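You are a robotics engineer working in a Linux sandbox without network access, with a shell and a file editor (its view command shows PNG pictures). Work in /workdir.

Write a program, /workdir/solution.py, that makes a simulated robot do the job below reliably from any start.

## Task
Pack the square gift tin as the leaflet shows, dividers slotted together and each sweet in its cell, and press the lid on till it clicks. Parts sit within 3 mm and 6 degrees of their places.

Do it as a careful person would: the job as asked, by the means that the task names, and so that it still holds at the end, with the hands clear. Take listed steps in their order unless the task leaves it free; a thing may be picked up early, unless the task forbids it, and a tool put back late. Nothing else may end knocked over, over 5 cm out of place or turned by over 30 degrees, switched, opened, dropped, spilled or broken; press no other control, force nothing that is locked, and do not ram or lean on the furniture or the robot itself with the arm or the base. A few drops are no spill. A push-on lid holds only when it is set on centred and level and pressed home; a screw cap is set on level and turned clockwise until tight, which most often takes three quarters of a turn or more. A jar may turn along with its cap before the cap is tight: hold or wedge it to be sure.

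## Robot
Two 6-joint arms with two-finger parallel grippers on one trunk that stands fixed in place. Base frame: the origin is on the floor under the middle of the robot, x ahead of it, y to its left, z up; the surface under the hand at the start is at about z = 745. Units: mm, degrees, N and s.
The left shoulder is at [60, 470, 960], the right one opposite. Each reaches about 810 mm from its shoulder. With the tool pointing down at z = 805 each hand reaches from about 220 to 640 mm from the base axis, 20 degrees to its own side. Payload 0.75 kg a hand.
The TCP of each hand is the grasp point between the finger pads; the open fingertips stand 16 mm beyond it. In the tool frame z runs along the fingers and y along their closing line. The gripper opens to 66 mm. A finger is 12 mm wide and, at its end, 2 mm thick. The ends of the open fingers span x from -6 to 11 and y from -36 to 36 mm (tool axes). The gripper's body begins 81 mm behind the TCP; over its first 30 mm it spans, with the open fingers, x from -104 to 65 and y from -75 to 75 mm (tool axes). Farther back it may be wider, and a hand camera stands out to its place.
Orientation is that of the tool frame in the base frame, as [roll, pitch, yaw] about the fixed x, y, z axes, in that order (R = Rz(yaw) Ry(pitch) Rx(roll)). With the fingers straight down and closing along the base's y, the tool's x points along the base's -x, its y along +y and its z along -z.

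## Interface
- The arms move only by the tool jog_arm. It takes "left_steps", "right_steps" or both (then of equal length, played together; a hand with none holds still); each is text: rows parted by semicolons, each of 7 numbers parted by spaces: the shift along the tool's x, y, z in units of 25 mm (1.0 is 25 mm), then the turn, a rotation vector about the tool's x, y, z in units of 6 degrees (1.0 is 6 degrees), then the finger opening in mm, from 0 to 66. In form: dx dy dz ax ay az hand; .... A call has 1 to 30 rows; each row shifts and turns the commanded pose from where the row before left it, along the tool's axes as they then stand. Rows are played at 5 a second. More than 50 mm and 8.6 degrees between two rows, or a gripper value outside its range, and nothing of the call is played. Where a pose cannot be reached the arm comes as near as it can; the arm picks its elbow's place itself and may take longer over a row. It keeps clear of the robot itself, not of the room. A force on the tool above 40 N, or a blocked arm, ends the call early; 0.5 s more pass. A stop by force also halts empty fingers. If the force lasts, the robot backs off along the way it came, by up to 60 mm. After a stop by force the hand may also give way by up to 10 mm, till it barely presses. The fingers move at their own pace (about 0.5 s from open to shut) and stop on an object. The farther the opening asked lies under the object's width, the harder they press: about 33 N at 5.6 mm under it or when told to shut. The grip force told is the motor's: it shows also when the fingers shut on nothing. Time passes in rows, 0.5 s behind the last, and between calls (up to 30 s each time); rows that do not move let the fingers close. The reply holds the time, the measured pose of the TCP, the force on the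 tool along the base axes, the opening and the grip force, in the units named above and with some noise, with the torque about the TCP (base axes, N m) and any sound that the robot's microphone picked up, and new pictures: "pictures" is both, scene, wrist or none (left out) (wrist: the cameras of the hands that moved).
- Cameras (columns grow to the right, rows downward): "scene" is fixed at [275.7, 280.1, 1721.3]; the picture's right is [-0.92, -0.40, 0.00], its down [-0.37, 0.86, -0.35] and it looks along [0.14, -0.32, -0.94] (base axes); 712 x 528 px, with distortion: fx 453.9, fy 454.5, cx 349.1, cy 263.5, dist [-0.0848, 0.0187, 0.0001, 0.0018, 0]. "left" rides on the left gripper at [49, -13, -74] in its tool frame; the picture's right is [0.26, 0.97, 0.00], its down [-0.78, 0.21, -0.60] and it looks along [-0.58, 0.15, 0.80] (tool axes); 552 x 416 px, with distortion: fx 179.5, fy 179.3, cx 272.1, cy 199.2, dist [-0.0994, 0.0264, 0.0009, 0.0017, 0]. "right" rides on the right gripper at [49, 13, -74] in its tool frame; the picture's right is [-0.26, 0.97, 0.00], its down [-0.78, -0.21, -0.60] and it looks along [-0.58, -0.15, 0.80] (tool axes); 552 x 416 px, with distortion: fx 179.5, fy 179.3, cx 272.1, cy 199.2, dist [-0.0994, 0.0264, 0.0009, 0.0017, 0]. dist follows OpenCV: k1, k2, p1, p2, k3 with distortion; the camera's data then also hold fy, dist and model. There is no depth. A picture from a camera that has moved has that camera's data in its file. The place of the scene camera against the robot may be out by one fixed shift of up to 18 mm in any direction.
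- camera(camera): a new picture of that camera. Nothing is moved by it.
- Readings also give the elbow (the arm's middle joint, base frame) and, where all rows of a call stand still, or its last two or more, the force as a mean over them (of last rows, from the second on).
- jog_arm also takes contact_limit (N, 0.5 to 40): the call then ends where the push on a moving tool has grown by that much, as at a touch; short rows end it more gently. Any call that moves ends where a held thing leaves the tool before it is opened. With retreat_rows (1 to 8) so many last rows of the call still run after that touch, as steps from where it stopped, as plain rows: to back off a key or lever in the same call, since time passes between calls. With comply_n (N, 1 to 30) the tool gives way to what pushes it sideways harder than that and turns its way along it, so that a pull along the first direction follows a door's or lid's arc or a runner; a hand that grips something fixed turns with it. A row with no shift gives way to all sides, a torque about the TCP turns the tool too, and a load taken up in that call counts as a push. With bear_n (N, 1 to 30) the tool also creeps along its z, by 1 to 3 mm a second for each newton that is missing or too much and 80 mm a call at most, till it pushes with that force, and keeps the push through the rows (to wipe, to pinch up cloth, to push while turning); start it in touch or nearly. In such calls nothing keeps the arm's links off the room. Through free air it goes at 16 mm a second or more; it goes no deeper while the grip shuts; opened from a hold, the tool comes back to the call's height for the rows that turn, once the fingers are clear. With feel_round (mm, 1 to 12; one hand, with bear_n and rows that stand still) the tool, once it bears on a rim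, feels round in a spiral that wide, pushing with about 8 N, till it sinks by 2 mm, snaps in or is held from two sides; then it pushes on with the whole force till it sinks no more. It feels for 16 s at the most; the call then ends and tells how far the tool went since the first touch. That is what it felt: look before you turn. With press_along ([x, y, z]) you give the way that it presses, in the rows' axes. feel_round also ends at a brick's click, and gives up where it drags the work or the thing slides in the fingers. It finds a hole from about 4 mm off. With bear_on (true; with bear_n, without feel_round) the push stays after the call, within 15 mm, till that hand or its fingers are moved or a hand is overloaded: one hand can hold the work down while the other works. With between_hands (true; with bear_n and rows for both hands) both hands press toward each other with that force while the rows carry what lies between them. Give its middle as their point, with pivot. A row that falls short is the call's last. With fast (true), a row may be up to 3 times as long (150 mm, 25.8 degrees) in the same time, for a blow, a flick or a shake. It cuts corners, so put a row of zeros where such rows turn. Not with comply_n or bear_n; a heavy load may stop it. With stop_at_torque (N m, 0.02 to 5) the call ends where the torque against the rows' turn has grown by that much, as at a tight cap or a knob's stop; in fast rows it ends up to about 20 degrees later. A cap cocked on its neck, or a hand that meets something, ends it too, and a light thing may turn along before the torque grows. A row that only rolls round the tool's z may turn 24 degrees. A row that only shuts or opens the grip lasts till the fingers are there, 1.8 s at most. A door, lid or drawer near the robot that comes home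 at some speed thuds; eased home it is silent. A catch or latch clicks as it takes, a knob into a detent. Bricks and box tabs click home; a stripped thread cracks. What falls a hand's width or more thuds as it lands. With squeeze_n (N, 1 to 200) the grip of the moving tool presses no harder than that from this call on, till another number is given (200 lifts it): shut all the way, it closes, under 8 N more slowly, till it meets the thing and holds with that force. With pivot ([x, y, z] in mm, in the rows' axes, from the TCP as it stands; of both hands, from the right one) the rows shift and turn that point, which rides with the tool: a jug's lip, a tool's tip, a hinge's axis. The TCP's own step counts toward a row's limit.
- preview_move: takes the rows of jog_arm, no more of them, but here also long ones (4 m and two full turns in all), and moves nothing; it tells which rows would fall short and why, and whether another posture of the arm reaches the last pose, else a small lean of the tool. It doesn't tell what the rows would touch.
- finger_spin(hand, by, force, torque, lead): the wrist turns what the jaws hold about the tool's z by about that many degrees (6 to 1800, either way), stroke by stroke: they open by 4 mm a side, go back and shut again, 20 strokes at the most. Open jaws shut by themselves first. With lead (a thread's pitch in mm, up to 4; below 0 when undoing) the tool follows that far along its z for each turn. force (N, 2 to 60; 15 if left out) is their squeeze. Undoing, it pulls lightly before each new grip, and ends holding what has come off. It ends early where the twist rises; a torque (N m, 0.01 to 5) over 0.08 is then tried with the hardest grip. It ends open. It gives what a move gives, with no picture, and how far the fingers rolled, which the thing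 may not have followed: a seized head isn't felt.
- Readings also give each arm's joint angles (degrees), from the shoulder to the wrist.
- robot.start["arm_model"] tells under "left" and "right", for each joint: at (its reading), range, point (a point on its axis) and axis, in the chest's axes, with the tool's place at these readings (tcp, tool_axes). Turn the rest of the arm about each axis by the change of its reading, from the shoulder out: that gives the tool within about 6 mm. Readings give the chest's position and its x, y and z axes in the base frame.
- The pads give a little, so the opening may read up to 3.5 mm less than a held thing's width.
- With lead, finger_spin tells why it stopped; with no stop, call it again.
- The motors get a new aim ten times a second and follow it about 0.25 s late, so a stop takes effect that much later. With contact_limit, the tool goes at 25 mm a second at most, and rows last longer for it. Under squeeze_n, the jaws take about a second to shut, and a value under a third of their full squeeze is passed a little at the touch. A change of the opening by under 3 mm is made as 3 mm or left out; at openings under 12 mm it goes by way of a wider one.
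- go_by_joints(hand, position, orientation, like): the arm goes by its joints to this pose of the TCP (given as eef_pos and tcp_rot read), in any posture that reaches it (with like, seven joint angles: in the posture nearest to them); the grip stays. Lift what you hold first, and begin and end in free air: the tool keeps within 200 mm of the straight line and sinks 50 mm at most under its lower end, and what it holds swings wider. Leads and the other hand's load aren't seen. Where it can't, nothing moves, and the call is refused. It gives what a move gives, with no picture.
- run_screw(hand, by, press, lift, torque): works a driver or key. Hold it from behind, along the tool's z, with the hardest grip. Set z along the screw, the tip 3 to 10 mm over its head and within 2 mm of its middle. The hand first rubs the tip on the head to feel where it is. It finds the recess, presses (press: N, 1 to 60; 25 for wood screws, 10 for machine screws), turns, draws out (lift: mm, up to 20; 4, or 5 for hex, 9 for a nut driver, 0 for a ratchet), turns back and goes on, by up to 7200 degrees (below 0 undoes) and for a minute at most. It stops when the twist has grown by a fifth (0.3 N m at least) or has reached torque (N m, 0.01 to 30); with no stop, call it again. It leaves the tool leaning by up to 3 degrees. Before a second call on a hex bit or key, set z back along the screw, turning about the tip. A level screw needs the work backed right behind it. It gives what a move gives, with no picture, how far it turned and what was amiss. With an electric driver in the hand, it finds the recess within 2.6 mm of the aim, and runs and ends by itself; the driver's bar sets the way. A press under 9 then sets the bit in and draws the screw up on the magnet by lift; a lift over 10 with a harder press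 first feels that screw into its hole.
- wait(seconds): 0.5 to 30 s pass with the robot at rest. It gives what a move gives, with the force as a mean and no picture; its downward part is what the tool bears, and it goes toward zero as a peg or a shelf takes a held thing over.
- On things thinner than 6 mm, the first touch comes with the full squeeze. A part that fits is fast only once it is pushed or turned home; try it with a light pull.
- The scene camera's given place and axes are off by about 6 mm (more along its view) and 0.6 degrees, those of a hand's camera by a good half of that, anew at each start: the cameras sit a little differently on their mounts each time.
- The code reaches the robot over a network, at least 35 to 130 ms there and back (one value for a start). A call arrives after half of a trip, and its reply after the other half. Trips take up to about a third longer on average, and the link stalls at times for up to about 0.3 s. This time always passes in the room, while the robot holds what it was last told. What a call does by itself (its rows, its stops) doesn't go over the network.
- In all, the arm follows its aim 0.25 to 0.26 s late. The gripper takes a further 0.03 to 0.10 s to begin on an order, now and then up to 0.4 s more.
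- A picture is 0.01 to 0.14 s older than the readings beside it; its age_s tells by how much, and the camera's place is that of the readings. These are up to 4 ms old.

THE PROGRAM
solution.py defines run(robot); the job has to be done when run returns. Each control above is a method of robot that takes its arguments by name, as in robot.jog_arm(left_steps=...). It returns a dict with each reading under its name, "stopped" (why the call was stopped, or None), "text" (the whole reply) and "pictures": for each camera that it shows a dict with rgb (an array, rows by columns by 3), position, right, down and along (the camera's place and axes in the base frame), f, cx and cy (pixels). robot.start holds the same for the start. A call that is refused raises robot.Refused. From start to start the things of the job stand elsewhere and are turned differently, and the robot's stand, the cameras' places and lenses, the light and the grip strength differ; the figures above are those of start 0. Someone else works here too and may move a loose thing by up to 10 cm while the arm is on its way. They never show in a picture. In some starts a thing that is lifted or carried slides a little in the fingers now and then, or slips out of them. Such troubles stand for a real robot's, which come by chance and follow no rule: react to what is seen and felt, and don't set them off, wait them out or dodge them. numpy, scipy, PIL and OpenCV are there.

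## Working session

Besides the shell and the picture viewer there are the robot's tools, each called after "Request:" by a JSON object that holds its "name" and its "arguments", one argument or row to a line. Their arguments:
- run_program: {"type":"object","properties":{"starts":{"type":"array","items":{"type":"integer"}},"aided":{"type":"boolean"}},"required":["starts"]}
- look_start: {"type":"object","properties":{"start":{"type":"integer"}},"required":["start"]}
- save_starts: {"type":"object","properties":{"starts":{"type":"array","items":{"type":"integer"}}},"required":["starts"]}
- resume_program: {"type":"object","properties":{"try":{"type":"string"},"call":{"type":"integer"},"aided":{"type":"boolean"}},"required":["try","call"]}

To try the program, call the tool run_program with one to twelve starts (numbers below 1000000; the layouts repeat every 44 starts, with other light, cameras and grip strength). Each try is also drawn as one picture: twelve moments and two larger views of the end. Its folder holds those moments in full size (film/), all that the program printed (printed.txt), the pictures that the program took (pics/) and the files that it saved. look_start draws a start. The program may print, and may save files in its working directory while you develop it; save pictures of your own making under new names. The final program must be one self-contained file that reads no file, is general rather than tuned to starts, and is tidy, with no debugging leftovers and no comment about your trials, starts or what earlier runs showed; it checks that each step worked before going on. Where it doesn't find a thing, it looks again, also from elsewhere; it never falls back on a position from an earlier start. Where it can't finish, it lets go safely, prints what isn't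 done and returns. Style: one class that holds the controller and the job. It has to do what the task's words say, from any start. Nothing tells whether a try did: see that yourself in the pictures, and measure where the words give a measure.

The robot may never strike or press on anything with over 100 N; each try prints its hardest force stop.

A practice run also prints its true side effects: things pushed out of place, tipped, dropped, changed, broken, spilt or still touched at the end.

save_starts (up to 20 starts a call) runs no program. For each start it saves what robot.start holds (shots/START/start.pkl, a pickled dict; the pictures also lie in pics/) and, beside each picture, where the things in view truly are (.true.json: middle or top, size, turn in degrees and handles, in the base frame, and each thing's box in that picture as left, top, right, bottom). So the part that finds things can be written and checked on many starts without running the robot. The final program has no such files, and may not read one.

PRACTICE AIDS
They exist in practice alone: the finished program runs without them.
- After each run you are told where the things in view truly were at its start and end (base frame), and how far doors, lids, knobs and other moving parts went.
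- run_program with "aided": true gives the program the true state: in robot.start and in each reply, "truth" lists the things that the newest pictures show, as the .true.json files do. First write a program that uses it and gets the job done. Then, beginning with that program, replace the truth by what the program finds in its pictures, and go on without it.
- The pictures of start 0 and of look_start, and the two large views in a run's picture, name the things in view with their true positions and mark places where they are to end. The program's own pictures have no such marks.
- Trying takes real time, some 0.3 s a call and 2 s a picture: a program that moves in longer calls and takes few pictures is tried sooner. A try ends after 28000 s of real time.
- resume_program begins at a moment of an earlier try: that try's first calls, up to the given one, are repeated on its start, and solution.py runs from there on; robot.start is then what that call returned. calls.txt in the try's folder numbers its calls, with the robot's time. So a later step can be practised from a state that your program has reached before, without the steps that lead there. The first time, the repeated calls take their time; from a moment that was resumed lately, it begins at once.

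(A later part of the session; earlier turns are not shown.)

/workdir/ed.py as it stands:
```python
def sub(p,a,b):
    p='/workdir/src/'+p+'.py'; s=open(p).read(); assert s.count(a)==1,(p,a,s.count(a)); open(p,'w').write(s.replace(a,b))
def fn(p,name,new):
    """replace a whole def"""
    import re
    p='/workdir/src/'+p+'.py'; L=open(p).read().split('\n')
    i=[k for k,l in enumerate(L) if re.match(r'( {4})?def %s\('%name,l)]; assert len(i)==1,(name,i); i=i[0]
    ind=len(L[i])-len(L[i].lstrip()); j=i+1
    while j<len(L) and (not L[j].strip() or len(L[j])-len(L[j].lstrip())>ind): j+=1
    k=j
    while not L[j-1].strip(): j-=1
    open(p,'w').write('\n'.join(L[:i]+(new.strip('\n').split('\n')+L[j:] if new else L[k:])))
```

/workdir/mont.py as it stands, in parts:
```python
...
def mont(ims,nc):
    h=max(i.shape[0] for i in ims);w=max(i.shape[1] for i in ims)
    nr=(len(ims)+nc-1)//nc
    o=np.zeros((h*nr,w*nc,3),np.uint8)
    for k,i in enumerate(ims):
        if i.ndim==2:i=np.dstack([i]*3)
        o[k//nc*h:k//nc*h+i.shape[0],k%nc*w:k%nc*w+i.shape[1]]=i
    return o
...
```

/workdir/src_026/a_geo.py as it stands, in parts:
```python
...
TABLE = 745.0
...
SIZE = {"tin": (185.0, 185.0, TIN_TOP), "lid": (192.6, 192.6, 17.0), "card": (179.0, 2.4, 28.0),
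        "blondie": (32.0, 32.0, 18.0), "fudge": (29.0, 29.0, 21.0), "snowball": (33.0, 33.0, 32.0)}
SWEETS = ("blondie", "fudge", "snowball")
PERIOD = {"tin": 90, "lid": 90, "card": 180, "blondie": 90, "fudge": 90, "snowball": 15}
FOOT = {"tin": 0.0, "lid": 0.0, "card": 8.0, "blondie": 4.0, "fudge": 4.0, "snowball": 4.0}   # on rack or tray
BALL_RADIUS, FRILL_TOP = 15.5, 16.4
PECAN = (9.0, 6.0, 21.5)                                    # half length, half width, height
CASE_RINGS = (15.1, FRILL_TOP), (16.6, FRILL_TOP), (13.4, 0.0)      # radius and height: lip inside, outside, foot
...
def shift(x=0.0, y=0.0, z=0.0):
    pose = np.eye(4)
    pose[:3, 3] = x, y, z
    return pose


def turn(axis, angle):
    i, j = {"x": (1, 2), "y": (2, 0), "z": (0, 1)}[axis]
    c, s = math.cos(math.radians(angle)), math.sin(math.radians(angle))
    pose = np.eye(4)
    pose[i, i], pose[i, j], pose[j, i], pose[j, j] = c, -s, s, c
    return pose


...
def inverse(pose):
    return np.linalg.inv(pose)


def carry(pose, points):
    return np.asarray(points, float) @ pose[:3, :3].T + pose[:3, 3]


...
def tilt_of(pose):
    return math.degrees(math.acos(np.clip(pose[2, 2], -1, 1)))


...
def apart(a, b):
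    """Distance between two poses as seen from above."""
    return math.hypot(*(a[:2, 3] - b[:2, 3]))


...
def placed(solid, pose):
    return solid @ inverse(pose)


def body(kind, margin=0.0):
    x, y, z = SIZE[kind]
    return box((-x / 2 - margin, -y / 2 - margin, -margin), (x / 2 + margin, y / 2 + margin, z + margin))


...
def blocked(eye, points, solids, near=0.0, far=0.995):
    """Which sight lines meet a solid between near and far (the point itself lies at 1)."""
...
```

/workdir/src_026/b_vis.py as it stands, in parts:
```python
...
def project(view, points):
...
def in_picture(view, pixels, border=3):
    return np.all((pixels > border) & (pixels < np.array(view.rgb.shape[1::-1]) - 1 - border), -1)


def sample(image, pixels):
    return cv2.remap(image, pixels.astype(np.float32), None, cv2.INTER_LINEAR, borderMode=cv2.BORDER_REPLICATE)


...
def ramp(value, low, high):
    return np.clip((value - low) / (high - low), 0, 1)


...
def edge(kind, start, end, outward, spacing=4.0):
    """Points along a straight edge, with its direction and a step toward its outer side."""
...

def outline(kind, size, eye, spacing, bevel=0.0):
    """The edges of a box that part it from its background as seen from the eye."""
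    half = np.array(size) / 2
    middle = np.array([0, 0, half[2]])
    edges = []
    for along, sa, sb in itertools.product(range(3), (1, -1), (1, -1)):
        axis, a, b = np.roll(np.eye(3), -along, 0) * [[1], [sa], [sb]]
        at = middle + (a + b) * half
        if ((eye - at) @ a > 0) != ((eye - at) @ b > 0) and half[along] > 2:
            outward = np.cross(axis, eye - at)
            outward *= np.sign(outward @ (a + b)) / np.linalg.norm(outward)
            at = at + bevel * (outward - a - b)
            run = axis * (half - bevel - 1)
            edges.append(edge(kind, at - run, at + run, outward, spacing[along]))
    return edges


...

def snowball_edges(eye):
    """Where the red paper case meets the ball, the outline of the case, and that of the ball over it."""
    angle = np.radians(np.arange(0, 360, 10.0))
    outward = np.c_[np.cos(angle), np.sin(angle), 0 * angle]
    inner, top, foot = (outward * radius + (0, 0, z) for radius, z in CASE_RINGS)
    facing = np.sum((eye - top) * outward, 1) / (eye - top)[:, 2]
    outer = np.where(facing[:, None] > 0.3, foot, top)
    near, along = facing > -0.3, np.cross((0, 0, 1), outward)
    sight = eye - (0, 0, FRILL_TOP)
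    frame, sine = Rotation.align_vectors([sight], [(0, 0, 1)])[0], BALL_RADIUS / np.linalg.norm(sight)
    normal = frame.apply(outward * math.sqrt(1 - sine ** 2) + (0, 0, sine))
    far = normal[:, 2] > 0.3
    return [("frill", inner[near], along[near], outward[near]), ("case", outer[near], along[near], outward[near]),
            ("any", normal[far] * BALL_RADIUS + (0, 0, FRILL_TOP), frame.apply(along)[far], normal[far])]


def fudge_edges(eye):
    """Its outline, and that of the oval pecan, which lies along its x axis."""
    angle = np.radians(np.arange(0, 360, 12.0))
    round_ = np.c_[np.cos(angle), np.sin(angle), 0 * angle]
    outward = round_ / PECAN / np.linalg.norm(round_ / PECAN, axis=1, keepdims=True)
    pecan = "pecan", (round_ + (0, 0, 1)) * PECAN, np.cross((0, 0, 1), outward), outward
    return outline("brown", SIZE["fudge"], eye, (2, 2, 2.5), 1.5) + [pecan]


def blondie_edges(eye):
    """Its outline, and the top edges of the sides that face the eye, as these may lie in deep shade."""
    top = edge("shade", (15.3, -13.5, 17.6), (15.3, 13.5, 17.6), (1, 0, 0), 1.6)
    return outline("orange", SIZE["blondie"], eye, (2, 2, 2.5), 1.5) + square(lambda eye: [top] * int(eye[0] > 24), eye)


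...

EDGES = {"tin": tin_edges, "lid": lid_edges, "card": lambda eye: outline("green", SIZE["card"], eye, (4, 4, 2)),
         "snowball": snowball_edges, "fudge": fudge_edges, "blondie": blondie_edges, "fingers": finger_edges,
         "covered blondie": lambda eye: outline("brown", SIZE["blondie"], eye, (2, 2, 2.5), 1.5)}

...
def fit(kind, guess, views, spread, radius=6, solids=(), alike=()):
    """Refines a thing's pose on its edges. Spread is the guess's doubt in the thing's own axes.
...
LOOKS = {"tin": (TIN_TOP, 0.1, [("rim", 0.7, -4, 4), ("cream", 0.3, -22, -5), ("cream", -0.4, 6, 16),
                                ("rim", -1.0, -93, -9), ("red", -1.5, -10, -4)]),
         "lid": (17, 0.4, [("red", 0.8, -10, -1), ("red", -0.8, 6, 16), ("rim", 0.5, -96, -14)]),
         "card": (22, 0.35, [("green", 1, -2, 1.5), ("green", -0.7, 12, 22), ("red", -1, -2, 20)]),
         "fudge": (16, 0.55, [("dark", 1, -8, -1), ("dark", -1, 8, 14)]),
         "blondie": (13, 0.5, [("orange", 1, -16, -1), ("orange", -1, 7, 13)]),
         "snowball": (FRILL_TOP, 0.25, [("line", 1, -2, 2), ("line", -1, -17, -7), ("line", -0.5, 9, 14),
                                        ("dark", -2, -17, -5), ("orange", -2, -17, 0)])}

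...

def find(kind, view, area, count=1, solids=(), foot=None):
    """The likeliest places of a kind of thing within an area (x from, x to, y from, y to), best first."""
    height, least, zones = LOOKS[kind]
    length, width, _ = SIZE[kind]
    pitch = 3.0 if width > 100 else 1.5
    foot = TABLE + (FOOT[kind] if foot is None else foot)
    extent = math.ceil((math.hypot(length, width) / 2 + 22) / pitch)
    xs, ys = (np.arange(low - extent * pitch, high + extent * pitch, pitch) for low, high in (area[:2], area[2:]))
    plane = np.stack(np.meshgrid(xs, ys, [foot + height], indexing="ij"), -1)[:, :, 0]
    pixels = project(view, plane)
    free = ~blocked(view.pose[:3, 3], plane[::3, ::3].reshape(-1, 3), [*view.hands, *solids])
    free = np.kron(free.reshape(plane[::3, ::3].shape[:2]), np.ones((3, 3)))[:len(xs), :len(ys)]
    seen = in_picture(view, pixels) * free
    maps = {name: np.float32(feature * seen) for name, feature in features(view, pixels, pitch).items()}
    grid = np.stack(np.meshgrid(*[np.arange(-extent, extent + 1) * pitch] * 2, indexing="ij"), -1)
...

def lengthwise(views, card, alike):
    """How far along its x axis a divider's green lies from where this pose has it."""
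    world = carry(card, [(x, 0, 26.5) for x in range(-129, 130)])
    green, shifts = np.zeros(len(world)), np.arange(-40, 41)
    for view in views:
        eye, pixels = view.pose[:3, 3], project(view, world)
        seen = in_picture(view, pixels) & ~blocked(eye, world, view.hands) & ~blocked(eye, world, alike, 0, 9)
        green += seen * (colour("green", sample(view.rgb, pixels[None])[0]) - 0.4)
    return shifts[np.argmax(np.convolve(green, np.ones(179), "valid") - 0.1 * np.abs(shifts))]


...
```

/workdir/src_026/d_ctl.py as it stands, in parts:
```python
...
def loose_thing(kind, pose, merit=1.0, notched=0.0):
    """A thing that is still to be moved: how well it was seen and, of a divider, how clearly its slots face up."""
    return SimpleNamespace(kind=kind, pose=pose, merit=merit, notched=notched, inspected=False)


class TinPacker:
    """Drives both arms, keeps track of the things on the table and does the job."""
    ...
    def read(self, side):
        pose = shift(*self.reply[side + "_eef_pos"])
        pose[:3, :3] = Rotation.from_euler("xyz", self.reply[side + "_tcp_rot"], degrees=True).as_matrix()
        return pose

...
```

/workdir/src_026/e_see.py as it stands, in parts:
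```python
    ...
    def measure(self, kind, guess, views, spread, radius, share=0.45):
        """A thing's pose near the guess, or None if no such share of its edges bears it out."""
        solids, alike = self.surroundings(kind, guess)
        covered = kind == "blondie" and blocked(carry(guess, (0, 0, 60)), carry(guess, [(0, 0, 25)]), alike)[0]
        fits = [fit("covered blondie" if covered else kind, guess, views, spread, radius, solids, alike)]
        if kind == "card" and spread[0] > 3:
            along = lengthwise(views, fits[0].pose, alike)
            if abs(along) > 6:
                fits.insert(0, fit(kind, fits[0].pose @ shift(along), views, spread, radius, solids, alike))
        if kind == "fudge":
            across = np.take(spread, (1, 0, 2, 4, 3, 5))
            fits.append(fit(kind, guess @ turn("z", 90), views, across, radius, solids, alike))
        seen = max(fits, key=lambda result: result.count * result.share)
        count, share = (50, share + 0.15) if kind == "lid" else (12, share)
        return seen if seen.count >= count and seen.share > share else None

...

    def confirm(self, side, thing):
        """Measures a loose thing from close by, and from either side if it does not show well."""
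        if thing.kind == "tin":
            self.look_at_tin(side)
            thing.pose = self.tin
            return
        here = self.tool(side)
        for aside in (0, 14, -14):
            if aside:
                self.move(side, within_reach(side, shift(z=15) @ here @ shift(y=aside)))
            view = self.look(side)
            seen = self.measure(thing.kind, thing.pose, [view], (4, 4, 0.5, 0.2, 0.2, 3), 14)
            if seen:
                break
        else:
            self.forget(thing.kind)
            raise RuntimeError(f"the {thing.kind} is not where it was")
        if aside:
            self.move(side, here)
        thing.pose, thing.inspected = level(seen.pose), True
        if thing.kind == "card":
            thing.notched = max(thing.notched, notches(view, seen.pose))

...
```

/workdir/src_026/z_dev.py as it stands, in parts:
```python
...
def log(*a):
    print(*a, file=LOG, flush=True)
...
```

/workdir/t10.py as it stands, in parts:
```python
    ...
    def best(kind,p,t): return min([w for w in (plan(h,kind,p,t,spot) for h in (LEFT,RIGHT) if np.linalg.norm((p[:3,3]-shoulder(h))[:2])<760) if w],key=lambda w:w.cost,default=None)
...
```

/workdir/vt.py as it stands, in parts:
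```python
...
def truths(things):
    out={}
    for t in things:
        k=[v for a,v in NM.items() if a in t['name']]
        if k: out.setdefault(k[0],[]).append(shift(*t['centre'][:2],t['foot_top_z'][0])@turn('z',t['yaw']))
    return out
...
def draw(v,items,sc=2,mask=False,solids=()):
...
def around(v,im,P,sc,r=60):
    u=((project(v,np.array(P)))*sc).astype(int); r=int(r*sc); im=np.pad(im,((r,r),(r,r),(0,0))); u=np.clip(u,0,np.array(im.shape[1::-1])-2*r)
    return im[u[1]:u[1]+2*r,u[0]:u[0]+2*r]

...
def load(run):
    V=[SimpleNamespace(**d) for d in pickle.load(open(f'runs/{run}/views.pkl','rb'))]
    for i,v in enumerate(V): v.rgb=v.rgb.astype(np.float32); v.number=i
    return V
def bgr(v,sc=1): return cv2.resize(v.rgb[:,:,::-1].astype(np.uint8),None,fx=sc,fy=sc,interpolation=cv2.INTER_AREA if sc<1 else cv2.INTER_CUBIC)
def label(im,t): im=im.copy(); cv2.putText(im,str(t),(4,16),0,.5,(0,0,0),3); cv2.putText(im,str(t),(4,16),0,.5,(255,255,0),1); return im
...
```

View /workdir/v/a.png

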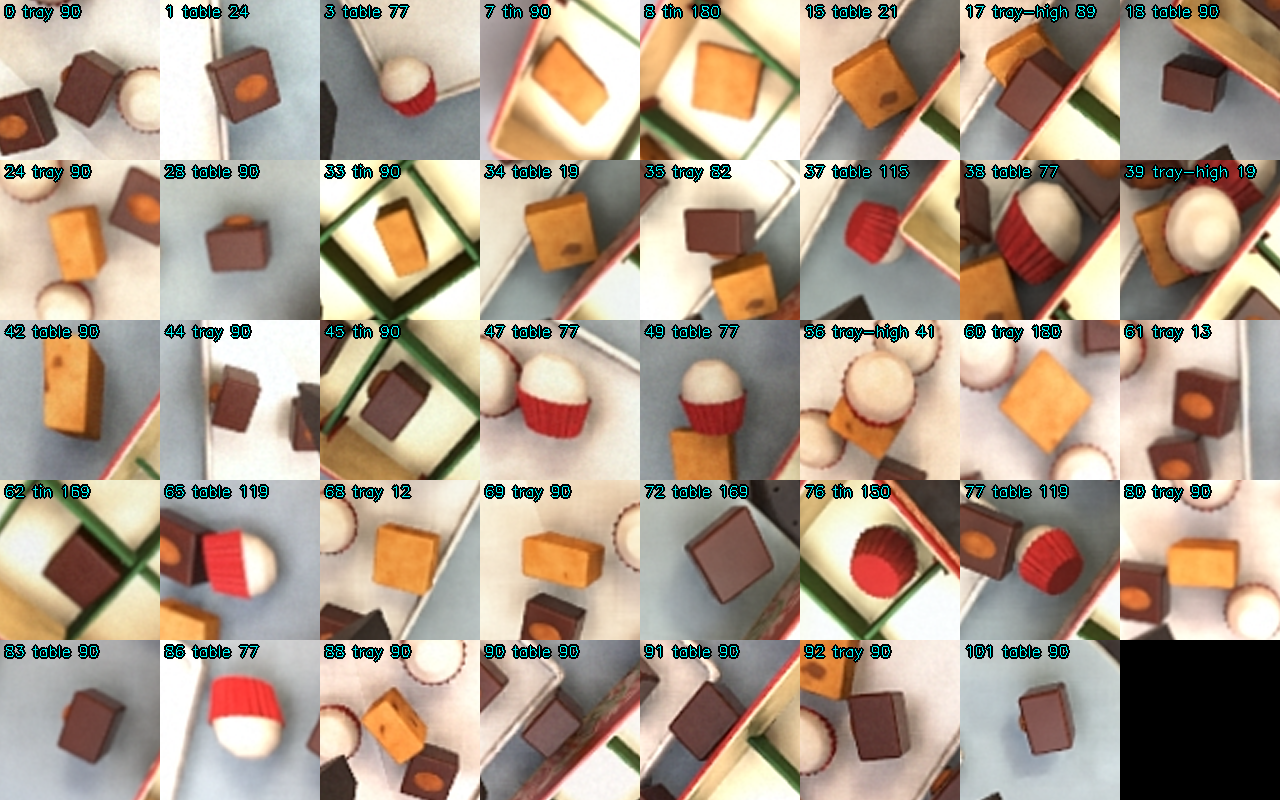

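```bash
cd /workdir && cat > /tmp/e3.py <<'E'
from ed import *
fn('b_vis','snowball_edges','''
def circle(count):
    angle = np.linspace(0, 2 * math.pi, count, endpoint=False)
    return np.c_[np.cos(angle), np.sin(angle), 0 * angle]


def ball_edge(eye):
    """The outline of a snowball where it stands out of its case."""
    sight, outward = eye - (0, 0, FRILL_TOP), circle(36)
    frame, sine = Rotation.align_vectors([sight], [(0, 0, 1)])[0], BALL_RADIUS / np.linalg.norm(sight)
    normal = frame.apply(outward * math.sqrt(1 - sine ** 2) + (0, 0, sine))
    far, along = normal[:, 2] > 0.3, frame.apply(np.cross((0, 0, 1), outward))
    return "any", normal[far] * BALL_RADIUS + (0, 0, FRILL_TOP), along[far], normal[far]


def snowball_edges(eye):
    """Where the red paper case meets the ball, the outline of the case, and that of the ball over it."""
    outward = circle(36)
    inner, top, foot = (outward * radius + (0, 0, z) for radius, z in CASE_RINGS)
    facing = np.sum((eye - top) * outward, 1) / (eye - top)[:, 2]
    outer = np.where(facing[:, None] > 0.3, foot, top)
    near, along = facing > -0.3, np.cross((0, 0, 1), outward)
    return [("frill", inner[near], along[near], outward[near]), ("case", outer[near], along[near], outward[near]),
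            ball_edge(eye)]


def fallen_snowball_edges(eye):
    """The outlines of the case and the ball as they show from the side or from below."""
    outward = circle(36)
    _, top, foot = (outward * radius + (0, 0, z) for radius, z in CASE_RINGS)
    along, up = np.cross((0, 0, 1), outward), (top - foot) / FRILL_TOP
    near = np.sum((eye - top) * np.cross(along, up), 1) > 0
    end, beyond = (near, -up) if eye[2] > 0 else (~near, outward)
    sides = [edge("case", foot[i], top[i], outward[i], 2.5) for i in np.flatnonzero(near != np.roll(near, 1))]
    return sides + [("case", top[near], along[near], up[near]), ("case", foot[end], along[end], beyond[end]),
                    ball_edge(eye)]
''')
sub('b_vis','''    angle = np.radians(np.arange(0, 360, 12.0))
    round_ = np.c_[np.cos(angle), np.sin(angle), 0 * angle]
    outward = round_ / PECAN / np.linalg.norm(round_ / PECAN, axis=1, keepdims=True)
    pecan = "pecan", (round_ + (0, 0, 1)) * PECAN, np.cross((0, 0, 1), outward), outward
    return outline("brown", SIZE["fudge"], eye, (2, 2, 2.5), 1.5) + [pecan]''','''    ring = circle(30)
    outward = ring / PECAN / np.linalg.norm(ring / PECAN, axis=1, keepdims=True)
    pecan = "pecan", (ring + (0, 0, 1)) * PECAN, np.cross((0, 0, 1), outward), outward
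    return outline("brown", SIZE["fudge"], eye) + [pecan]''')
sub('b_vis','def outline(kind, size, eye, spacing, bevel=0.0):','def outline(kind, size, eye, spacing=(2, 2, 2.5), bevel=1.5):')
sub('b_vis','outline("orange", SIZE["blondie"], eye, (2, 2, 2.5), 1.5) +','outline("orange", SIZE["blondie"], eye) +')
sub('b_vis','eye, (4, 4, 2)),','eye, (4, 4, 2), 0),')
sub('b_vis','''outline("brown", SIZE["blondie"], eye, (2, 2, 2.5), 1.5)}''','''outline("brown", SIZE["blondie"], eye),
         "fallen blondie": lambda eye: outline("orange", SIZE["blondie"], eye),
         "fallen fudge": lambda eye: outline("brown", SIZE["fudge"], eye), "fallen snowball": fallen_snowball_edges}''')
sub('b_vis','''("orange", -2, -17, 0)])}''','''("orange", -2, -17, 0)]),
         "fallen snowball": (FRILL_TOP, 0.25, [("red", 1, -17, -4), ("red", -1, 5, 14), ("rim", -1, 8, 20)])}''')
sub('b_vis','''def find(kind, view, area, count=1, solids=(), foot=None):
    """The likeliest places of a kind of thing within an area (x from, x to, y from, y to), best first."""
    height, least, zones = LOOKS[kind]''','''def find(looks, view, area, count=1, solids=()):
    """The likeliest places of a thing of these looks within an area (x from, x to, y from, y to), best first."""
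    kind, (height, least, zones) = looks.split()[-1], LOOKS[looks]''')
sub('b_vis','''    foot = TABLE + (FOOT[kind] if foot is None else foot)
''','''    foot = TABLE + FOOT[kind]
''')
sub('b_vis','''def lengthwise(''','''def pecan_evidence(views, fudge):
    """Above zero where the pecan's colour shows on the side that this pose of a fudge puts it on."""
    evidence, points = 0.0, carry(fudge, 3 * circle(8) + (0, 0, PECAN[2] + 1.5))
    for view in views:
        pixels = project(view, points)
        seen = in_picture(view, pixels) & ~blocked(view.pose[:3, 3], points, [placed(body("fudge"), fudge)] + view.hands)
        r, _, b = np.log(sample(view.rgb, pixels[None])[0] + 20).T
        evidence += np.sum(seen * (ramp(r - b, 0.3, 0.7) - 0.4))
    return evidence


def lengthwise(''')
sub('e_see','''        fits = [fit("covered blondie" if covered else kind, guess, views, spread, radius, solids, alike)]''','''        looks = "fallen " + kind if kind in SWEETS and tilt_of(guess) > 50 else "covered blondie" if covered else kind
        fits = [fit(looks, guess, views, spread, radius, solids, alike)]''')
sub('e_see','''        if kind == "fudge":
            across''','''        if looks == "fudge":
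            across''')
sub('e_see','''    def confirm(self''','''    def find_stray(self, kind, spot, views):
        """The pose of a sweet that is neither in stock nor packed and lies near a spot in any way, or None."""
        x, y = spot[:2, 3]
        places = [place for view in views for looks in LOOKS if looks.endswith(kind)
                  for place in find(looks, view, (x - 100, x + 100, y - 100, y + 100), 5)]
        known = [thing.pose for thing in self.loose] + [self.tin @ place for _, place in self.packed[4:]]
        middle, fits = shift(z=SIZE[kind][2] / 2), []
        turns = [(yaw, 0) for yaw in range(0, PERIOD[kind], 30)]
        turns += itertools.product(range(0, 360 if kind == "snowball" else 180, 30), TILTS[kind])
        for _, place in sorted(places, key=lambda place: -place[0]):
            if len(fits) < 3 * len(turns) and all(apart(place, other) > 18 for other in known):
                known.append(place)
                guesses = [place @ middle @ turn("z", yaw) @ turn("y", tilt) @ inverse(middle) for yaw, tilt in turns]
                fits += [self.measure(kind, guess, views, (5, 5, 5, 10, 10, 10), 16) for guess in guesses]
        if not any(fits):
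            return None
        self.best = max(filter(None, fits), key=lambda seen: seen.count * seen.share ** 3)
        pose = self.best.pose
        either_way = [pose, pose @ middle @ turn("y", 180) @ inverse(middle)]
        if kind == "fudge":
            return max(either_way, key=lambda pose: pecan_evidence(views, pose))
        return min(either_way, key=tilt_of) if kind == "blondie" else pose

    def confirm(self''')
sub('a_geo','BALL_RADIUS, FRILL_TOP =','TILTS = {"blondie": (90,), "fudge": (90, 180), "snowball": (80, 125)}                          # at rest after a fall\nBALL_RADIUS, FRILL_TOP =')
E
PYTHONPATH=.:$PYTHONPATH python /tmp/e3.py
cat > st.py <<'E'
from vt import *
exec(''.join(open('src/%s.py'%n).read() for n in ('c_plan','d_ctl','e_see','f_hand','g_job')))
D=pickle.load(open('drops.pkl','rb')); ims=[]; bad=0; n=0; res={}; good=[]
for i,d in enumerate(D):
    if d['kind'] not in sys.argv[1:] and str(i) not in sys.argv[1:]: continue
    j=TinPacker.__new__(TinPacker); j.tin=d['tin']; j.packed=d['packed']; j.arms={}
    vs=[SimpleNamespace(**{**v,'rgb':v['rgb'].astype(np.float32)}) for v in d['views']]; c=np.array(d['true']['centre'])
    oth={tuple(t['centre']):t for v in vs for t in v.truth if any(s in t['name'] for s in SWEETS) and np.linalg.norm(t['centre']-c)>5}
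    j.loose=[loose_thing(k,p) for k,ps in truths(oth.values()).items() for p in ps]
    t=time.time(); p=j.find_stray(d['kind'],shift(*(d['spot'][:3,3]+c)/2),vs); n+=1; res[i]=p
    if p is None: e=None; ok=False; txt='none'
    else:
        e=carry(p,(0,0,{'fudge':12.8}.get(d['kind'],SIZE[d['kind']][2]/2)))-c; tl=d['true']['tilt']; tl=min(tl,180-tl) if d['kind']=='blondie' else tl
        ok=np.linalg.norm(e)<6 and abs(tilt_of(p)-tl)<9; txt='%.0f t%.0f/%d n%d %.2f'%(np.linalg.norm(e),tilt_of(p),tl,j.best.count,j.best.share)
        if ok: good.append([*e,tilt_of(p)-tl,j.best.count,j.best.share,time.time()-t])
    if not ok:
        bad+=1; print(i,d['kind'],d['cls'],txt,flush=True)
        for v in sorted(vs,key=lambda v:np.linalg.norm(project(v,c)-(276,130)))[:2]: ims.append(label(around(v,draw(v,[(('fallen ' if tilt_of(p)>50 else '')+d['kind'],p)] if p is not None else [],2),c,2,40),i))
np.set_printoptions(precision=2,suppress=True); g=np.array(good); print(bad,'of',n,g.mean(0),g.std(0),g.min(0))
if ims: cv2.imwrite('v/st_%s.png'%sys.argv[1],mont(ims,8))
pickle.dump(res,open('/tmp/st_%s.pkl'%sys.argv[1],'wb'))
E
export OMP_NUM_THREADS=1 OPENBLAS_NUM_THREADS=1; (timeout 560 python st.py blondie > /tmp/o1; timeout 400 python st.py fudge >> /tmp/o1) & timeout 560 python st.py snowball > /tmp/o2; wait; cat /tmp/o1 /tmp/o2
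```

```text
7 blondie ('tin', 'side') 93 t87/90 n52 0.64
33 blondie ('tin', 'side') 143 t87/90 n22 0.81
42 blondie ('table', 'side') 7 t90/90 n66 1.00
51 blondie ('tray', 'up') 89 t90/0 n241 0.99
52 blondie ('tray', 'up') 7 t3/0 n207 0.97
79 blondie ('tray-high', 'up') 99 t71/0 n48 0.57
6 of 21 [  0.11  -0.13  -0.37   1.21 231.4    0.97   2.08] [ 2.33  2.29  0.56  2.62 62.32  0.02  0.88] [ -3.89  -5.54  -1.21  -2.77 150.     0.94   0.89]
9 fudge ('tray', 'up') 119 t4/0 n276 0.79
17 fudge ('tray-high', 'side') none
25 fudge ('tin-high', 'up') 135 t89/0 n30 0.52
44 fudge ('tray', 'side') 7 t90/90 n186 0.78
62 fudge ('tin', 'over') 4 t11/169 n96 0.74
90 fudge ('table', 'side') 5 t171/90 n132 0.86
99 fudge ('tray', 'up') 147 t3/0 n298 0.93
7 of 36 [ -0.81  -0.    -0.57   1.01 196.1    0.88   4.94] [ 2.43  2.48  0.91  1.83 77.83  0.09  2.27] [-4.88 -5.72 -2.67 -2.35 43.    0.68  1.68]
4 snowball ('table', 'up') none
11 snowball ('tray', 'up') 7 t158/0 n125 0.64
12 snowball ('tray', 'up') 8 t160/0 n78 0.67
20 snowball ('tin', 'up') 4 t12/0 n134 0.69
29 snowball ('tray-high', 'up') none
30 snowball ('table', 'up') none
39 snowball ('tray-high', 'lean') none
46 snowball ('tray', 'up') 8 t8/0 n152 0.70
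47 snowball ('table', 'side') 6 t76/77 n68 0.73
48 snowball ('tray', 'up') 6 t7/0 n122 0.83
56 snowball ('tray-high', 'lean') 6 t18/41 n93 0.65
57 snowball ('table', 'up') none
64 snowball ('table', 'up') none
66 snowball ('tray', 'up') 2 t9/0 n108 0.60
74 snowball ('tray-high', 'up') 81 t8/1 n148 0.89
84 snowball ('tray', 'up') 6 t167/0 n117 0.64
85 snowball ('tray', 'up') 5 t158/0 n145 0.73
96 snowball ('tin', 'up') 154 t122/0 n48 0.52
103 snowball ('tray', 'up') 91 t131/0 n32 0.46
19 of 37 [ -0.18  -0.27  -0.43   4.04 146.83   0.8    7.61] [ 2.28  1.94  1.16  3.58 43.73  0.11  2.21] [-3.34 -5.26 -2.67 -2.52 61.    0.58  2.2 ]
```

```bash
cd /workdir && cat > /tmp/dr3.py <<'E'
from vt import *
D=pickle.load(open('drops.pkl','rb')); ims=[]
for i in map(int,sys.argv[1:]):
    d=D[i]; c=np.array(d['true']['centre']); x,y=c[:2]
    for v in d['views']:
        v=SimpleNamespace(**{**v,'rgb':v['rgb'].astype(np.float32)}); s=[]
        for lk in LOOKS:
            if lk.endswith(d['kind']):
                h,l,z=LOOKS[lk]; LOOKS[lk]=(h,-5,z); s.append('%.2f'%find(lk,v,(x-12,x+12,y-12,y+12))[0][0])
        ims.append(label(around(v,bgr(v,2),c,2,40),'%d %s'%(i,' '.join(s))))
cv2.imwrite('v/a.png',mont(ims,8))
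E
PYTHONPATH=.:$PYTHONPATH python /tmp/dr3.py 7 33 51 9 99 90 62 4 30 96 103 11
```

```text
(no output)
```

View /workdir/v/a.png

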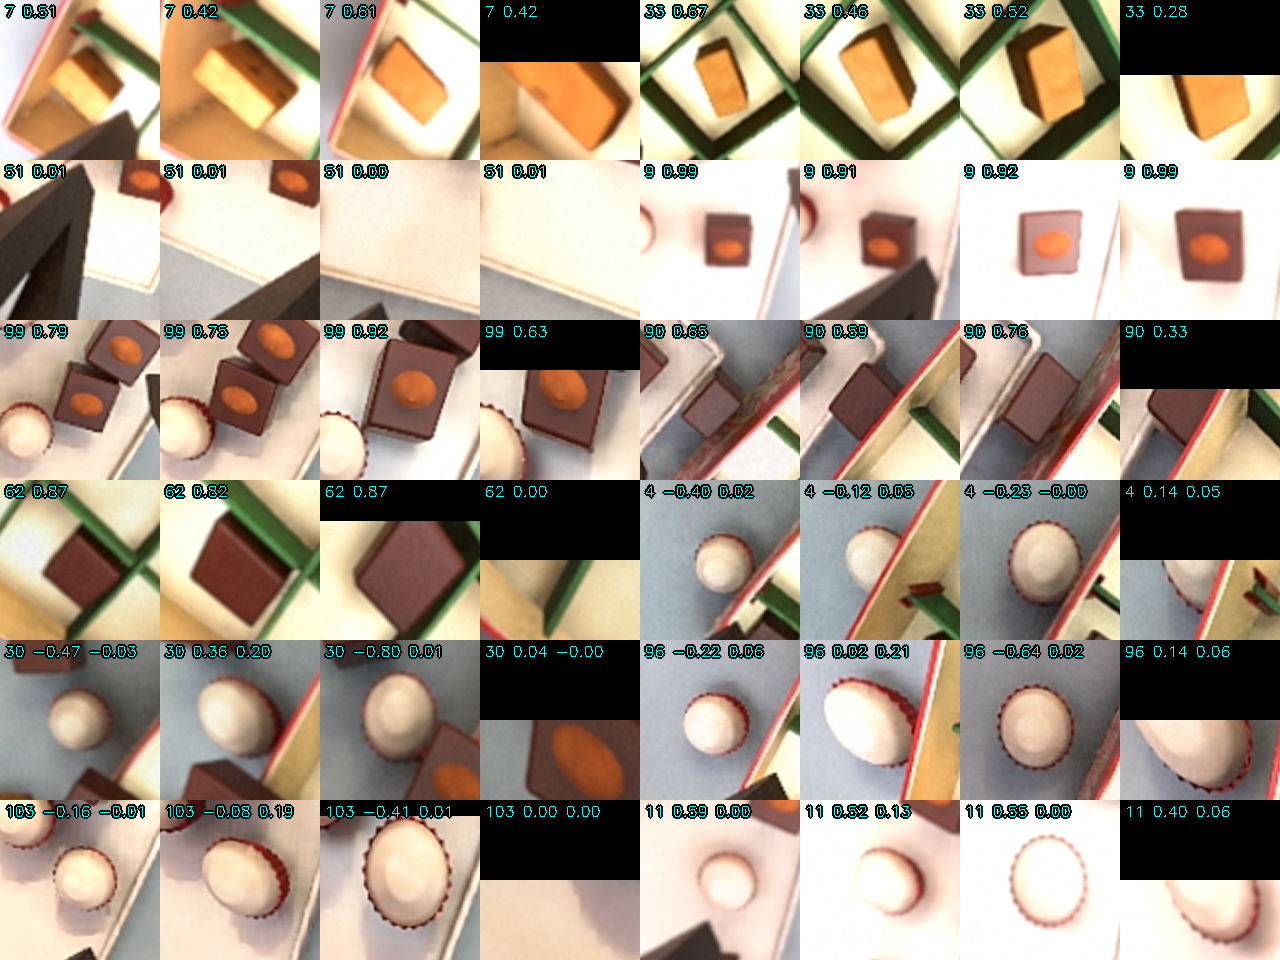

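```bash
cd /workdir && ls && wc -l src/* && cat build.sh && diff -r src_026 src | head -500
```

```text
__pycache__
build.sh
cal1.pkl
cal1.py
cal2.pkl
cal2.py
cal3.pkl
cal3.py
cal4.py
cal5.pkl
cal5.py
cal6.py
ct.py
drops.pkl
dv.py
ed.py
ev.py
exp
fr.py
fr2.py
fr3.py
fr4.py
hist.py
hist2.py
lay.py
lg.sh
lid.py
mont.py
pics
pl.py
rs.sh
runs
rv.py
sh.py
shots
solution.py
src
src_026
st.py
start0
sv.py
t1.py
t10.py
t11.py
t12.py
t13.py
t14.py
t15.py
t16.py
t17.py
t18.py
t19.py
t2.py
t20.py
t21.py
t22.py
t23.py
t24.py
t3.py
t4.py
t5.py
t6.py
t7.py
t8.py
t9.py
tr.sh
v
vt.py
zv.py
  202 src/a_geo.py
  431 src/b_vis.py
  265 src/c_plan.py
  154 src/d_ctl.py
  245 src/e_see.py
  221 src/f_hand.py
  204 src/g_job.py
    4 src/y_run.py
   78 src/z_dev.py
 1804 total
#!/bin/bash
# build.sh final | build.sh dev [exp/file.py]
cd /workdir
if [ "$1" = final ]; then cat src/[a-y]_*.py > solution.py; else cat src/[a-z]_*.py $2 > solution.py; fi
python -m py_compile solution.py && wc -l solution.py
diff -r src_026/a_geo.py src/a_geo.py
36a37
> TILTS = {"blondie": (90,), "fudge": (90, 180), "snowball": (80, 125)}                          # at rest after a fall
diff -r src_026/b_vis.py src/b_vis.py
68c68
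< def outline(kind, size, eye, spacing, bevel=0.0):
---
> def outline(kind, size, eye, spacing=(2, 2, 2.5), bevel=1.5):
116a117,130
> def circle(count):
>     angle = np.linspace(0, 2 * math.pi, count, endpoint=False)
>     return np.c_[np.cos(angle), np.sin(angle), 0 * angle]
> 
> 
> def ball_edge(eye):
>     """The outline of a snowball where it stands out of its case."""
>     sight, outward = eye - (0, 0, FRILL_TOP), circle(36)
>     frame, sine = Rotation.align_vectors([sight], [(0, 0, 1)])[0], BALL_RADIUS / np.linalg.norm(sight)
>     normal = frame.apply(outward * math.sqrt(1 - sine ** 2) + (0, 0, sine))
>     far, along = normal[:, 2] > 0.3, frame.apply(np.cross((0, 0, 1), outward))
>     return "any", normal[far] * BALL_RADIUS + (0, 0, FRILL_TOP), along[far], normal[far]
> 
> 
119,120c133
<     angle = np.radians(np.arange(0, 360, 10.0))
<     outward = np.c_[np.cos(angle), np.sin(angle), 0 * angle]
---
>     outward = circle(36)
125,128d137
<     sight = eye - (0, 0, FRILL_TOP)
<     frame, sine = Rotation.align_vectors([sight], [(0, 0, 1)])[0], BALL_RADIUS / np.linalg.norm(sight)
<     normal = frame.apply(outward * math.sqrt(1 - sine ** 2) + (0, 0, sine))
<     far = normal[:, 2] > 0.3
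130c139,151
<             ("any", normal[far] * BALL_RADIUS + (0, 0, FRILL_TOP), frame.apply(along)[far], normal[far])]
---
>             ball_edge(eye)]
> 
> 
> def fallen_snowball_edges(eye):
>     """The outlines of the case and the ball as they show from the side or from below."""
>     outward = circle(36)
>     _, top, foot = (outward * radius + (0, 0, z) for radius, z in CASE_RINGS)
>     along, up = np.cross((0, 0, 1), outward), (top - foot) / FRILL_TOP
>     near = np.sum((eye - top) * np.cross(along, up), 1) > 0
>     end, beyond = (near, -up) if eye[2] > 0 else (~near, outward)
>     sides = [edge("case", foot[i], top[i], outward[i], 2.5) for i in np.flatnonzero(near != np.roll(near, 1))]
>     return sides + [("case", top[near], along[near], up[near]), ("case", foot[end], along[end], beyond[end]),
>                     ball_edge(eye)]
135,139c156,159
<     angle = np.radians(np.arange(0, 360, 12.0))
<     round_ = np.c_[np.cos(angle), np.sin(angle), 0 * angle]
<     outward = round_ / PECAN / np.linalg.norm(round_ / PECAN, axis=1, keepdims=True)
<     pecan = "pecan", (round_ + (0, 0, 1)) * PECAN, np.cross((0, 0, 1), outward), outward
<     return outline("brown", SIZE["fudge"], eye, (2, 2, 2.5), 1.5) + [pecan]
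---
>     ring = circle(30)
>     outward = ring / PECAN / np.linalg.norm(ring / PECAN, axis=1, keepdims=True)
>     pecan = "pecan", (ring + (0, 0, 1)) * PECAN, np.cross((0, 0, 1), outward), outward
>     return outline("brown", SIZE["fudge"], eye) + [pecan]
145c165
<     return outline("orange", SIZE["blondie"], eye, (2, 2, 2.5), 1.5) + square(lambda eye: [top] * int(eye[0] > 24), eye)
---
>     return outline("orange", SIZE["blondie"], eye) + square(lambda eye: [top] * int(eye[0] > 24), eye)
156c176
< EDGES = {"tin": tin_edges, "lid": lid_edges, "card": lambda eye: outline("green", SIZE["card"], eye, (4, 4, 2)),
---
> EDGES = {"tin": tin_edges, "lid": lid_edges, "card": lambda eye: outline("green", SIZE["card"], eye, (4, 4, 2), 0),
158c178,180
<          "covered blondie": lambda eye: outline("brown", SIZE["blondie"], eye, (2, 2, 2.5), 1.5)}
---
>          "covered blondie": lambda eye: outline("brown", SIZE["blondie"], eye),
>          "fallen blondie": lambda eye: outline("orange", SIZE["blondie"], eye),
>          "fallen fudge": lambda eye: outline("brown", SIZE["fudge"], eye), "fallen snowball": fallen_snowball_edges}
290c312,313
<                                         ("dark", -2, -17, -5), ("orange", -2, -17, 0)])}
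---
>                                         ("dark", -2, -17, -5), ("orange", -2, -17, 0)]),
>          "fallen snowball": (FRILL_TOP, 0.25, [("red", 1, -17, -4), ("red", -1, 5, 14), ("rim", -1, 8, 20)])}
307,309c330,332
< def find(kind, view, area, count=1, solids=(), foot=None):
<     """The likeliest places of a kind of thing within an area (x from, x to, y from, y to), best first."""
<     height, least, zones = LOOKS[kind]
---
> def find(looks, view, area, count=1, solids=()):
>     """The likeliest places of a thing of these looks within an area (x from, x to, y from, y to), best first."""
>     kind, (height, least, zones) = looks.split()[-1], LOOKS[looks]
312c335
<     foot = TABLE + (FOOT[kind] if foot is None else foot)
---
>     foot = TABLE + FOOT[kind]
372a396,406
> 
> 
> def pecan_evidence(views, fudge):
>     """Above zero where the pecan's colour shows on the side that this pose of a fudge puts it on."""
>     evidence, points = 0.0, carry(fudge, 3 * circle(8) + (0, 0, PECAN[2] + 1.5))
>     for view in views:
>         pixels = project(view, points)
>         seen = in_picture(view, pixels) & ~blocked(view.pose[:3, 3], points, [placed(body("fudge"), fudge)] + view.hands)
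>         r, _, b = np.log(sample(view.rgb, pixels[None])[0] + 20).T
>         evidence += np.sum(seen * (ramp(r - b, 0.3, 0.7) - 0.4))
>     return evidence
diff -r src_026/c_plan.py src/c_plan.py
5,12c5,12
< # How each thing is held: height of the hold over its foot, how far the fingertips reach beyond
< # the hold, its width there, and the squeeze (soft food dents from 7 N on).
< HOLDS = {"tin": SimpleNamespace(height=38.0, depth=0.0, width=2.5, squeeze=200),
<          "lid": SimpleNamespace(height=36.0, depth=9.0, width=27.0, squeeze=200),
<          "card": SimpleNamespace(height=14.0, depth=0.0, width=2.4, squeeze=200),
<          "blondie": SimpleNamespace(height=9.5, depth=0.0, width=32.0, squeeze=3),
<          "fudge": SimpleNamespace(height=13.0, depth=0.0, width=29.0, squeeze=3),
<          "snowball": SimpleNamespace(height=16.0, depth=4.0, width=32.0, squeeze=3)}
---
> # How each thing is held: height of the hold over its foot, how far the fingertips reach beyond the
> # hold, its width there, how much wider the fingers come down, and the squeeze (soft food dents from 7 N on).
> HOLDS = {"tin": SimpleNamespace(height=38.0, depth=0.0, width=2.5, room=16.0, squeeze=200),
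>          "lid": SimpleNamespace(height=36.0, depth=9.0, width=27.0, room=16.0, squeeze=200),
>          "card": SimpleNamespace(height=14.0, depth=0.0, width=2.4, room=16.0, squeeze=200),
>          "blondie": SimpleNamespace(height=9.5, depth=0.0, width=32.0, room=10.0, squeeze=3),
>          "fudge": SimpleNamespace(height=13.0, depth=0.0, width=29.0, room=10.0, squeeze=3),
>          "snowball": SimpleNamespace(height=16.0, depth=4.0, width=32.0, room=11.0, squeeze=3)}
129a130,134
> def inside(pose, tin, height=math.inf):
>     """Whether a pose lies within the tin's walls and under that height."""
>     return np.all(np.abs(carry(inverse(tin), pose[:3, 3])) < (TIN_IN, TIN_IN, height))
> 
> 
131c136
<     return kind in SWEETS and np.abs(carry(inverse(tin), pose[:3, 3])[:2]).max() < TIN_IN
---
>     return kind in SWEETS and inside(pose, tin)
diff -r src_026/e_see.py src/e_see.py
117c117,118
<         fits = [fit("covered blondie" if covered else kind, guess, views, spread, radius, solids, alike)]
---
>         looks = "fallen " + kind if kind in SWEETS and tilt_of(guess) > 50 else "covered blondie" if covered else kind
>         fits = [fit(looks, guess, views, spread, radius, solids, alike)]
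122c123
<         if kind == "fudge":
---
>         if looks == "fudge":
183a185,207
> 
>     def find_stray(self, kind, spot, views):
>         """The pose of a sweet that is neither in stock nor packed and lies near a spot in any way, or None."""
>         x, y = spot[:2, 3]
>         places = [place for view in views for looks in LOOKS if looks.endswith(kind)
>                   for place in find(looks, view, (x - 100, x + 100, y - 100, y + 100), 5)]
>         known = [thing.pose for thing in self.loose] + [self.tin @ place for _, place in self.packed[4:]]
>         middle, fits = shift(z=SIZE[kind][2] / 2), []
>         turns = [(yaw, 0) for yaw in range(0, PERIOD[kind], 30)]
>         turns += itertools.product(range(0, 360 if kind == "snowball" else 180, 30), TILTS[kind])
>         for _, place in sorted(places, key=lambda place: -place[0]):
>             if len(fits) < 3 * len(turns) and all(apart(place, other) > 18 for other in known):
>                 known.append(place)
>                 guesses = [place @ middle @ turn("z", yaw) @ turn("y", tilt) @ inverse(middle) for yaw, tilt in turns]
>                 fits += [self.measure(kind, guess, views, (5, 5, 5, 10, 10, 10), 16) for guess in guesses]
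>         if not any(fits):
>             return None
>         self.best = max(filter(None, fits), key=lambda seen: seen.count * seen.share ** 3)
>         pose = self.best.pose
>         either_way = [pose, pose @ middle @ turn("y", 180) @ inverse(middle)]
>         if kind == "fudge":
>             return max(either_way, key=lambda pose: pecan_evidence(views, pose))
>         return min(either_way, key=tilt_of) if kind == "blondie" else pose
diff -r src_026/f_hand.py src/f_hand.py
33c33
<         self.set_fingers(side, HOLDS[kind].width + (6 if in_cell(kind, thing.pose, self.tin) else 16))
---
>         self.set_fingers(side, HOLDS[kind].width + (6 if in_cell(kind, thing.pose, self.tin) else HOLDS[kind].room))
126c126,127
<         self.enter_card(way)
---
>         if not inside(self.tool(side) @ self.arms[side].hold, self.tin, GRID_TOP):
>             self.enter_card(way)
diff -r src_026/g_job.py src/g_job.py
118c118
<         """Counts a sweet as packed if it sits so near its place, else as loose."""
---
>         """Counts a thing as packed if it sits so near its place, else as loose; a divider can only ride up."""
120c120,124
<         if math.hypot(*off[:2]) < within and (kind == "snowball" or abs(off[5]) < 2 * within):
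---
>         if kind == "card":
>             home = off[2] + TIN_IN * abs(math.radians(off[4])) < 2 * within
>         else:
>             home = math.hypot(*off[:2]) < within and (kind == "snowball" or abs(off[5]) < 2 * within)
>         if home:
151,152c155,156
<     def review(self, within):
<         """Looks whether the sweets still sit so near their places, before the lid hides them."""
---
>     def review(self, newest, within):
>         """Looks whether all that is packed sits in its place, the newest kind of thing so near to it."""
154,158c158,165
<         for kind, place in STEPS[4:-1]:
<             self.packed = [entry for entry in self.packed if not np.allclose(entry[1], place)]
<             seen = self.measure(kind, self.tin @ place, views, (3, 3, 0.3, 0.3, 0.3, 4), 14)
<             in_the_way = kind == "blondie" and self.stock(kind)
<             self.judge(kind, place, seen.pose if seen else self.tin @ place, 0 if in_the_way else within)
---
>         for kind, place in sorted(self.packed, key=lambda entry: entry[1][2, 3]):
>             self.packed = [entry for entry in self.packed if entry[1] is not place]
>             spread, share = ((0.3, 1, 5, 2, 2, 0.5), 0.3) if kind == "card" else ((3, 3, 0.3, 0.3, 0.3, 4), 0.45)
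>             seen = self.measure(kind, self.tin @ place, views, spread, 14, share)
>             if seen and not (kind == "blondie" and self.stock(kind)):       # not one that lies on a loose one
>                 self.judge(kind, place, seen.pose, within if kind == newest else 2.6)
>             else:
>                 self.loose.append(loose_thing(kind, seen.pose if seen else self.tin @ place))
161c168,169
<         """Does what is left of these steps of the leaflet, the places farthest from the tray first."""
---
>         """Does what is left of these steps of the leaflet, far places first; tells whether anything was left."""
>         count = len(self.packed)
163c171
<             for place in sorted(places, key=lambda place: -np.linalg.norm((self.tin @ place)[:3, 3] - shoulder(RIGHT))):
---
>             for place in sorted(places, key=lambda place: -apart(self.tin @ place, shift(*shoulder(RIGHT)))):
165a174
>         return len(self.packed) > count
177,180c186,190
<         for within in (2.1, 2.3, 2.6):
<             if len(self.to_do()) > 1:
<                 self.fill(LEAFLET[:-1])
<                 self.persist(self.review, within)
---
>         """Follows the leaflet; after each kind of sweet it looks the whole tin over and mends what is amiss."""
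>         for count in (4, 5, 6):
>             for within in (2.1, 2.3, 2.6):
>                 if self.fill(LEAFLET[:count]):
>                     self.persist(self.review, LEAFLET[count - 1][0], within)
```

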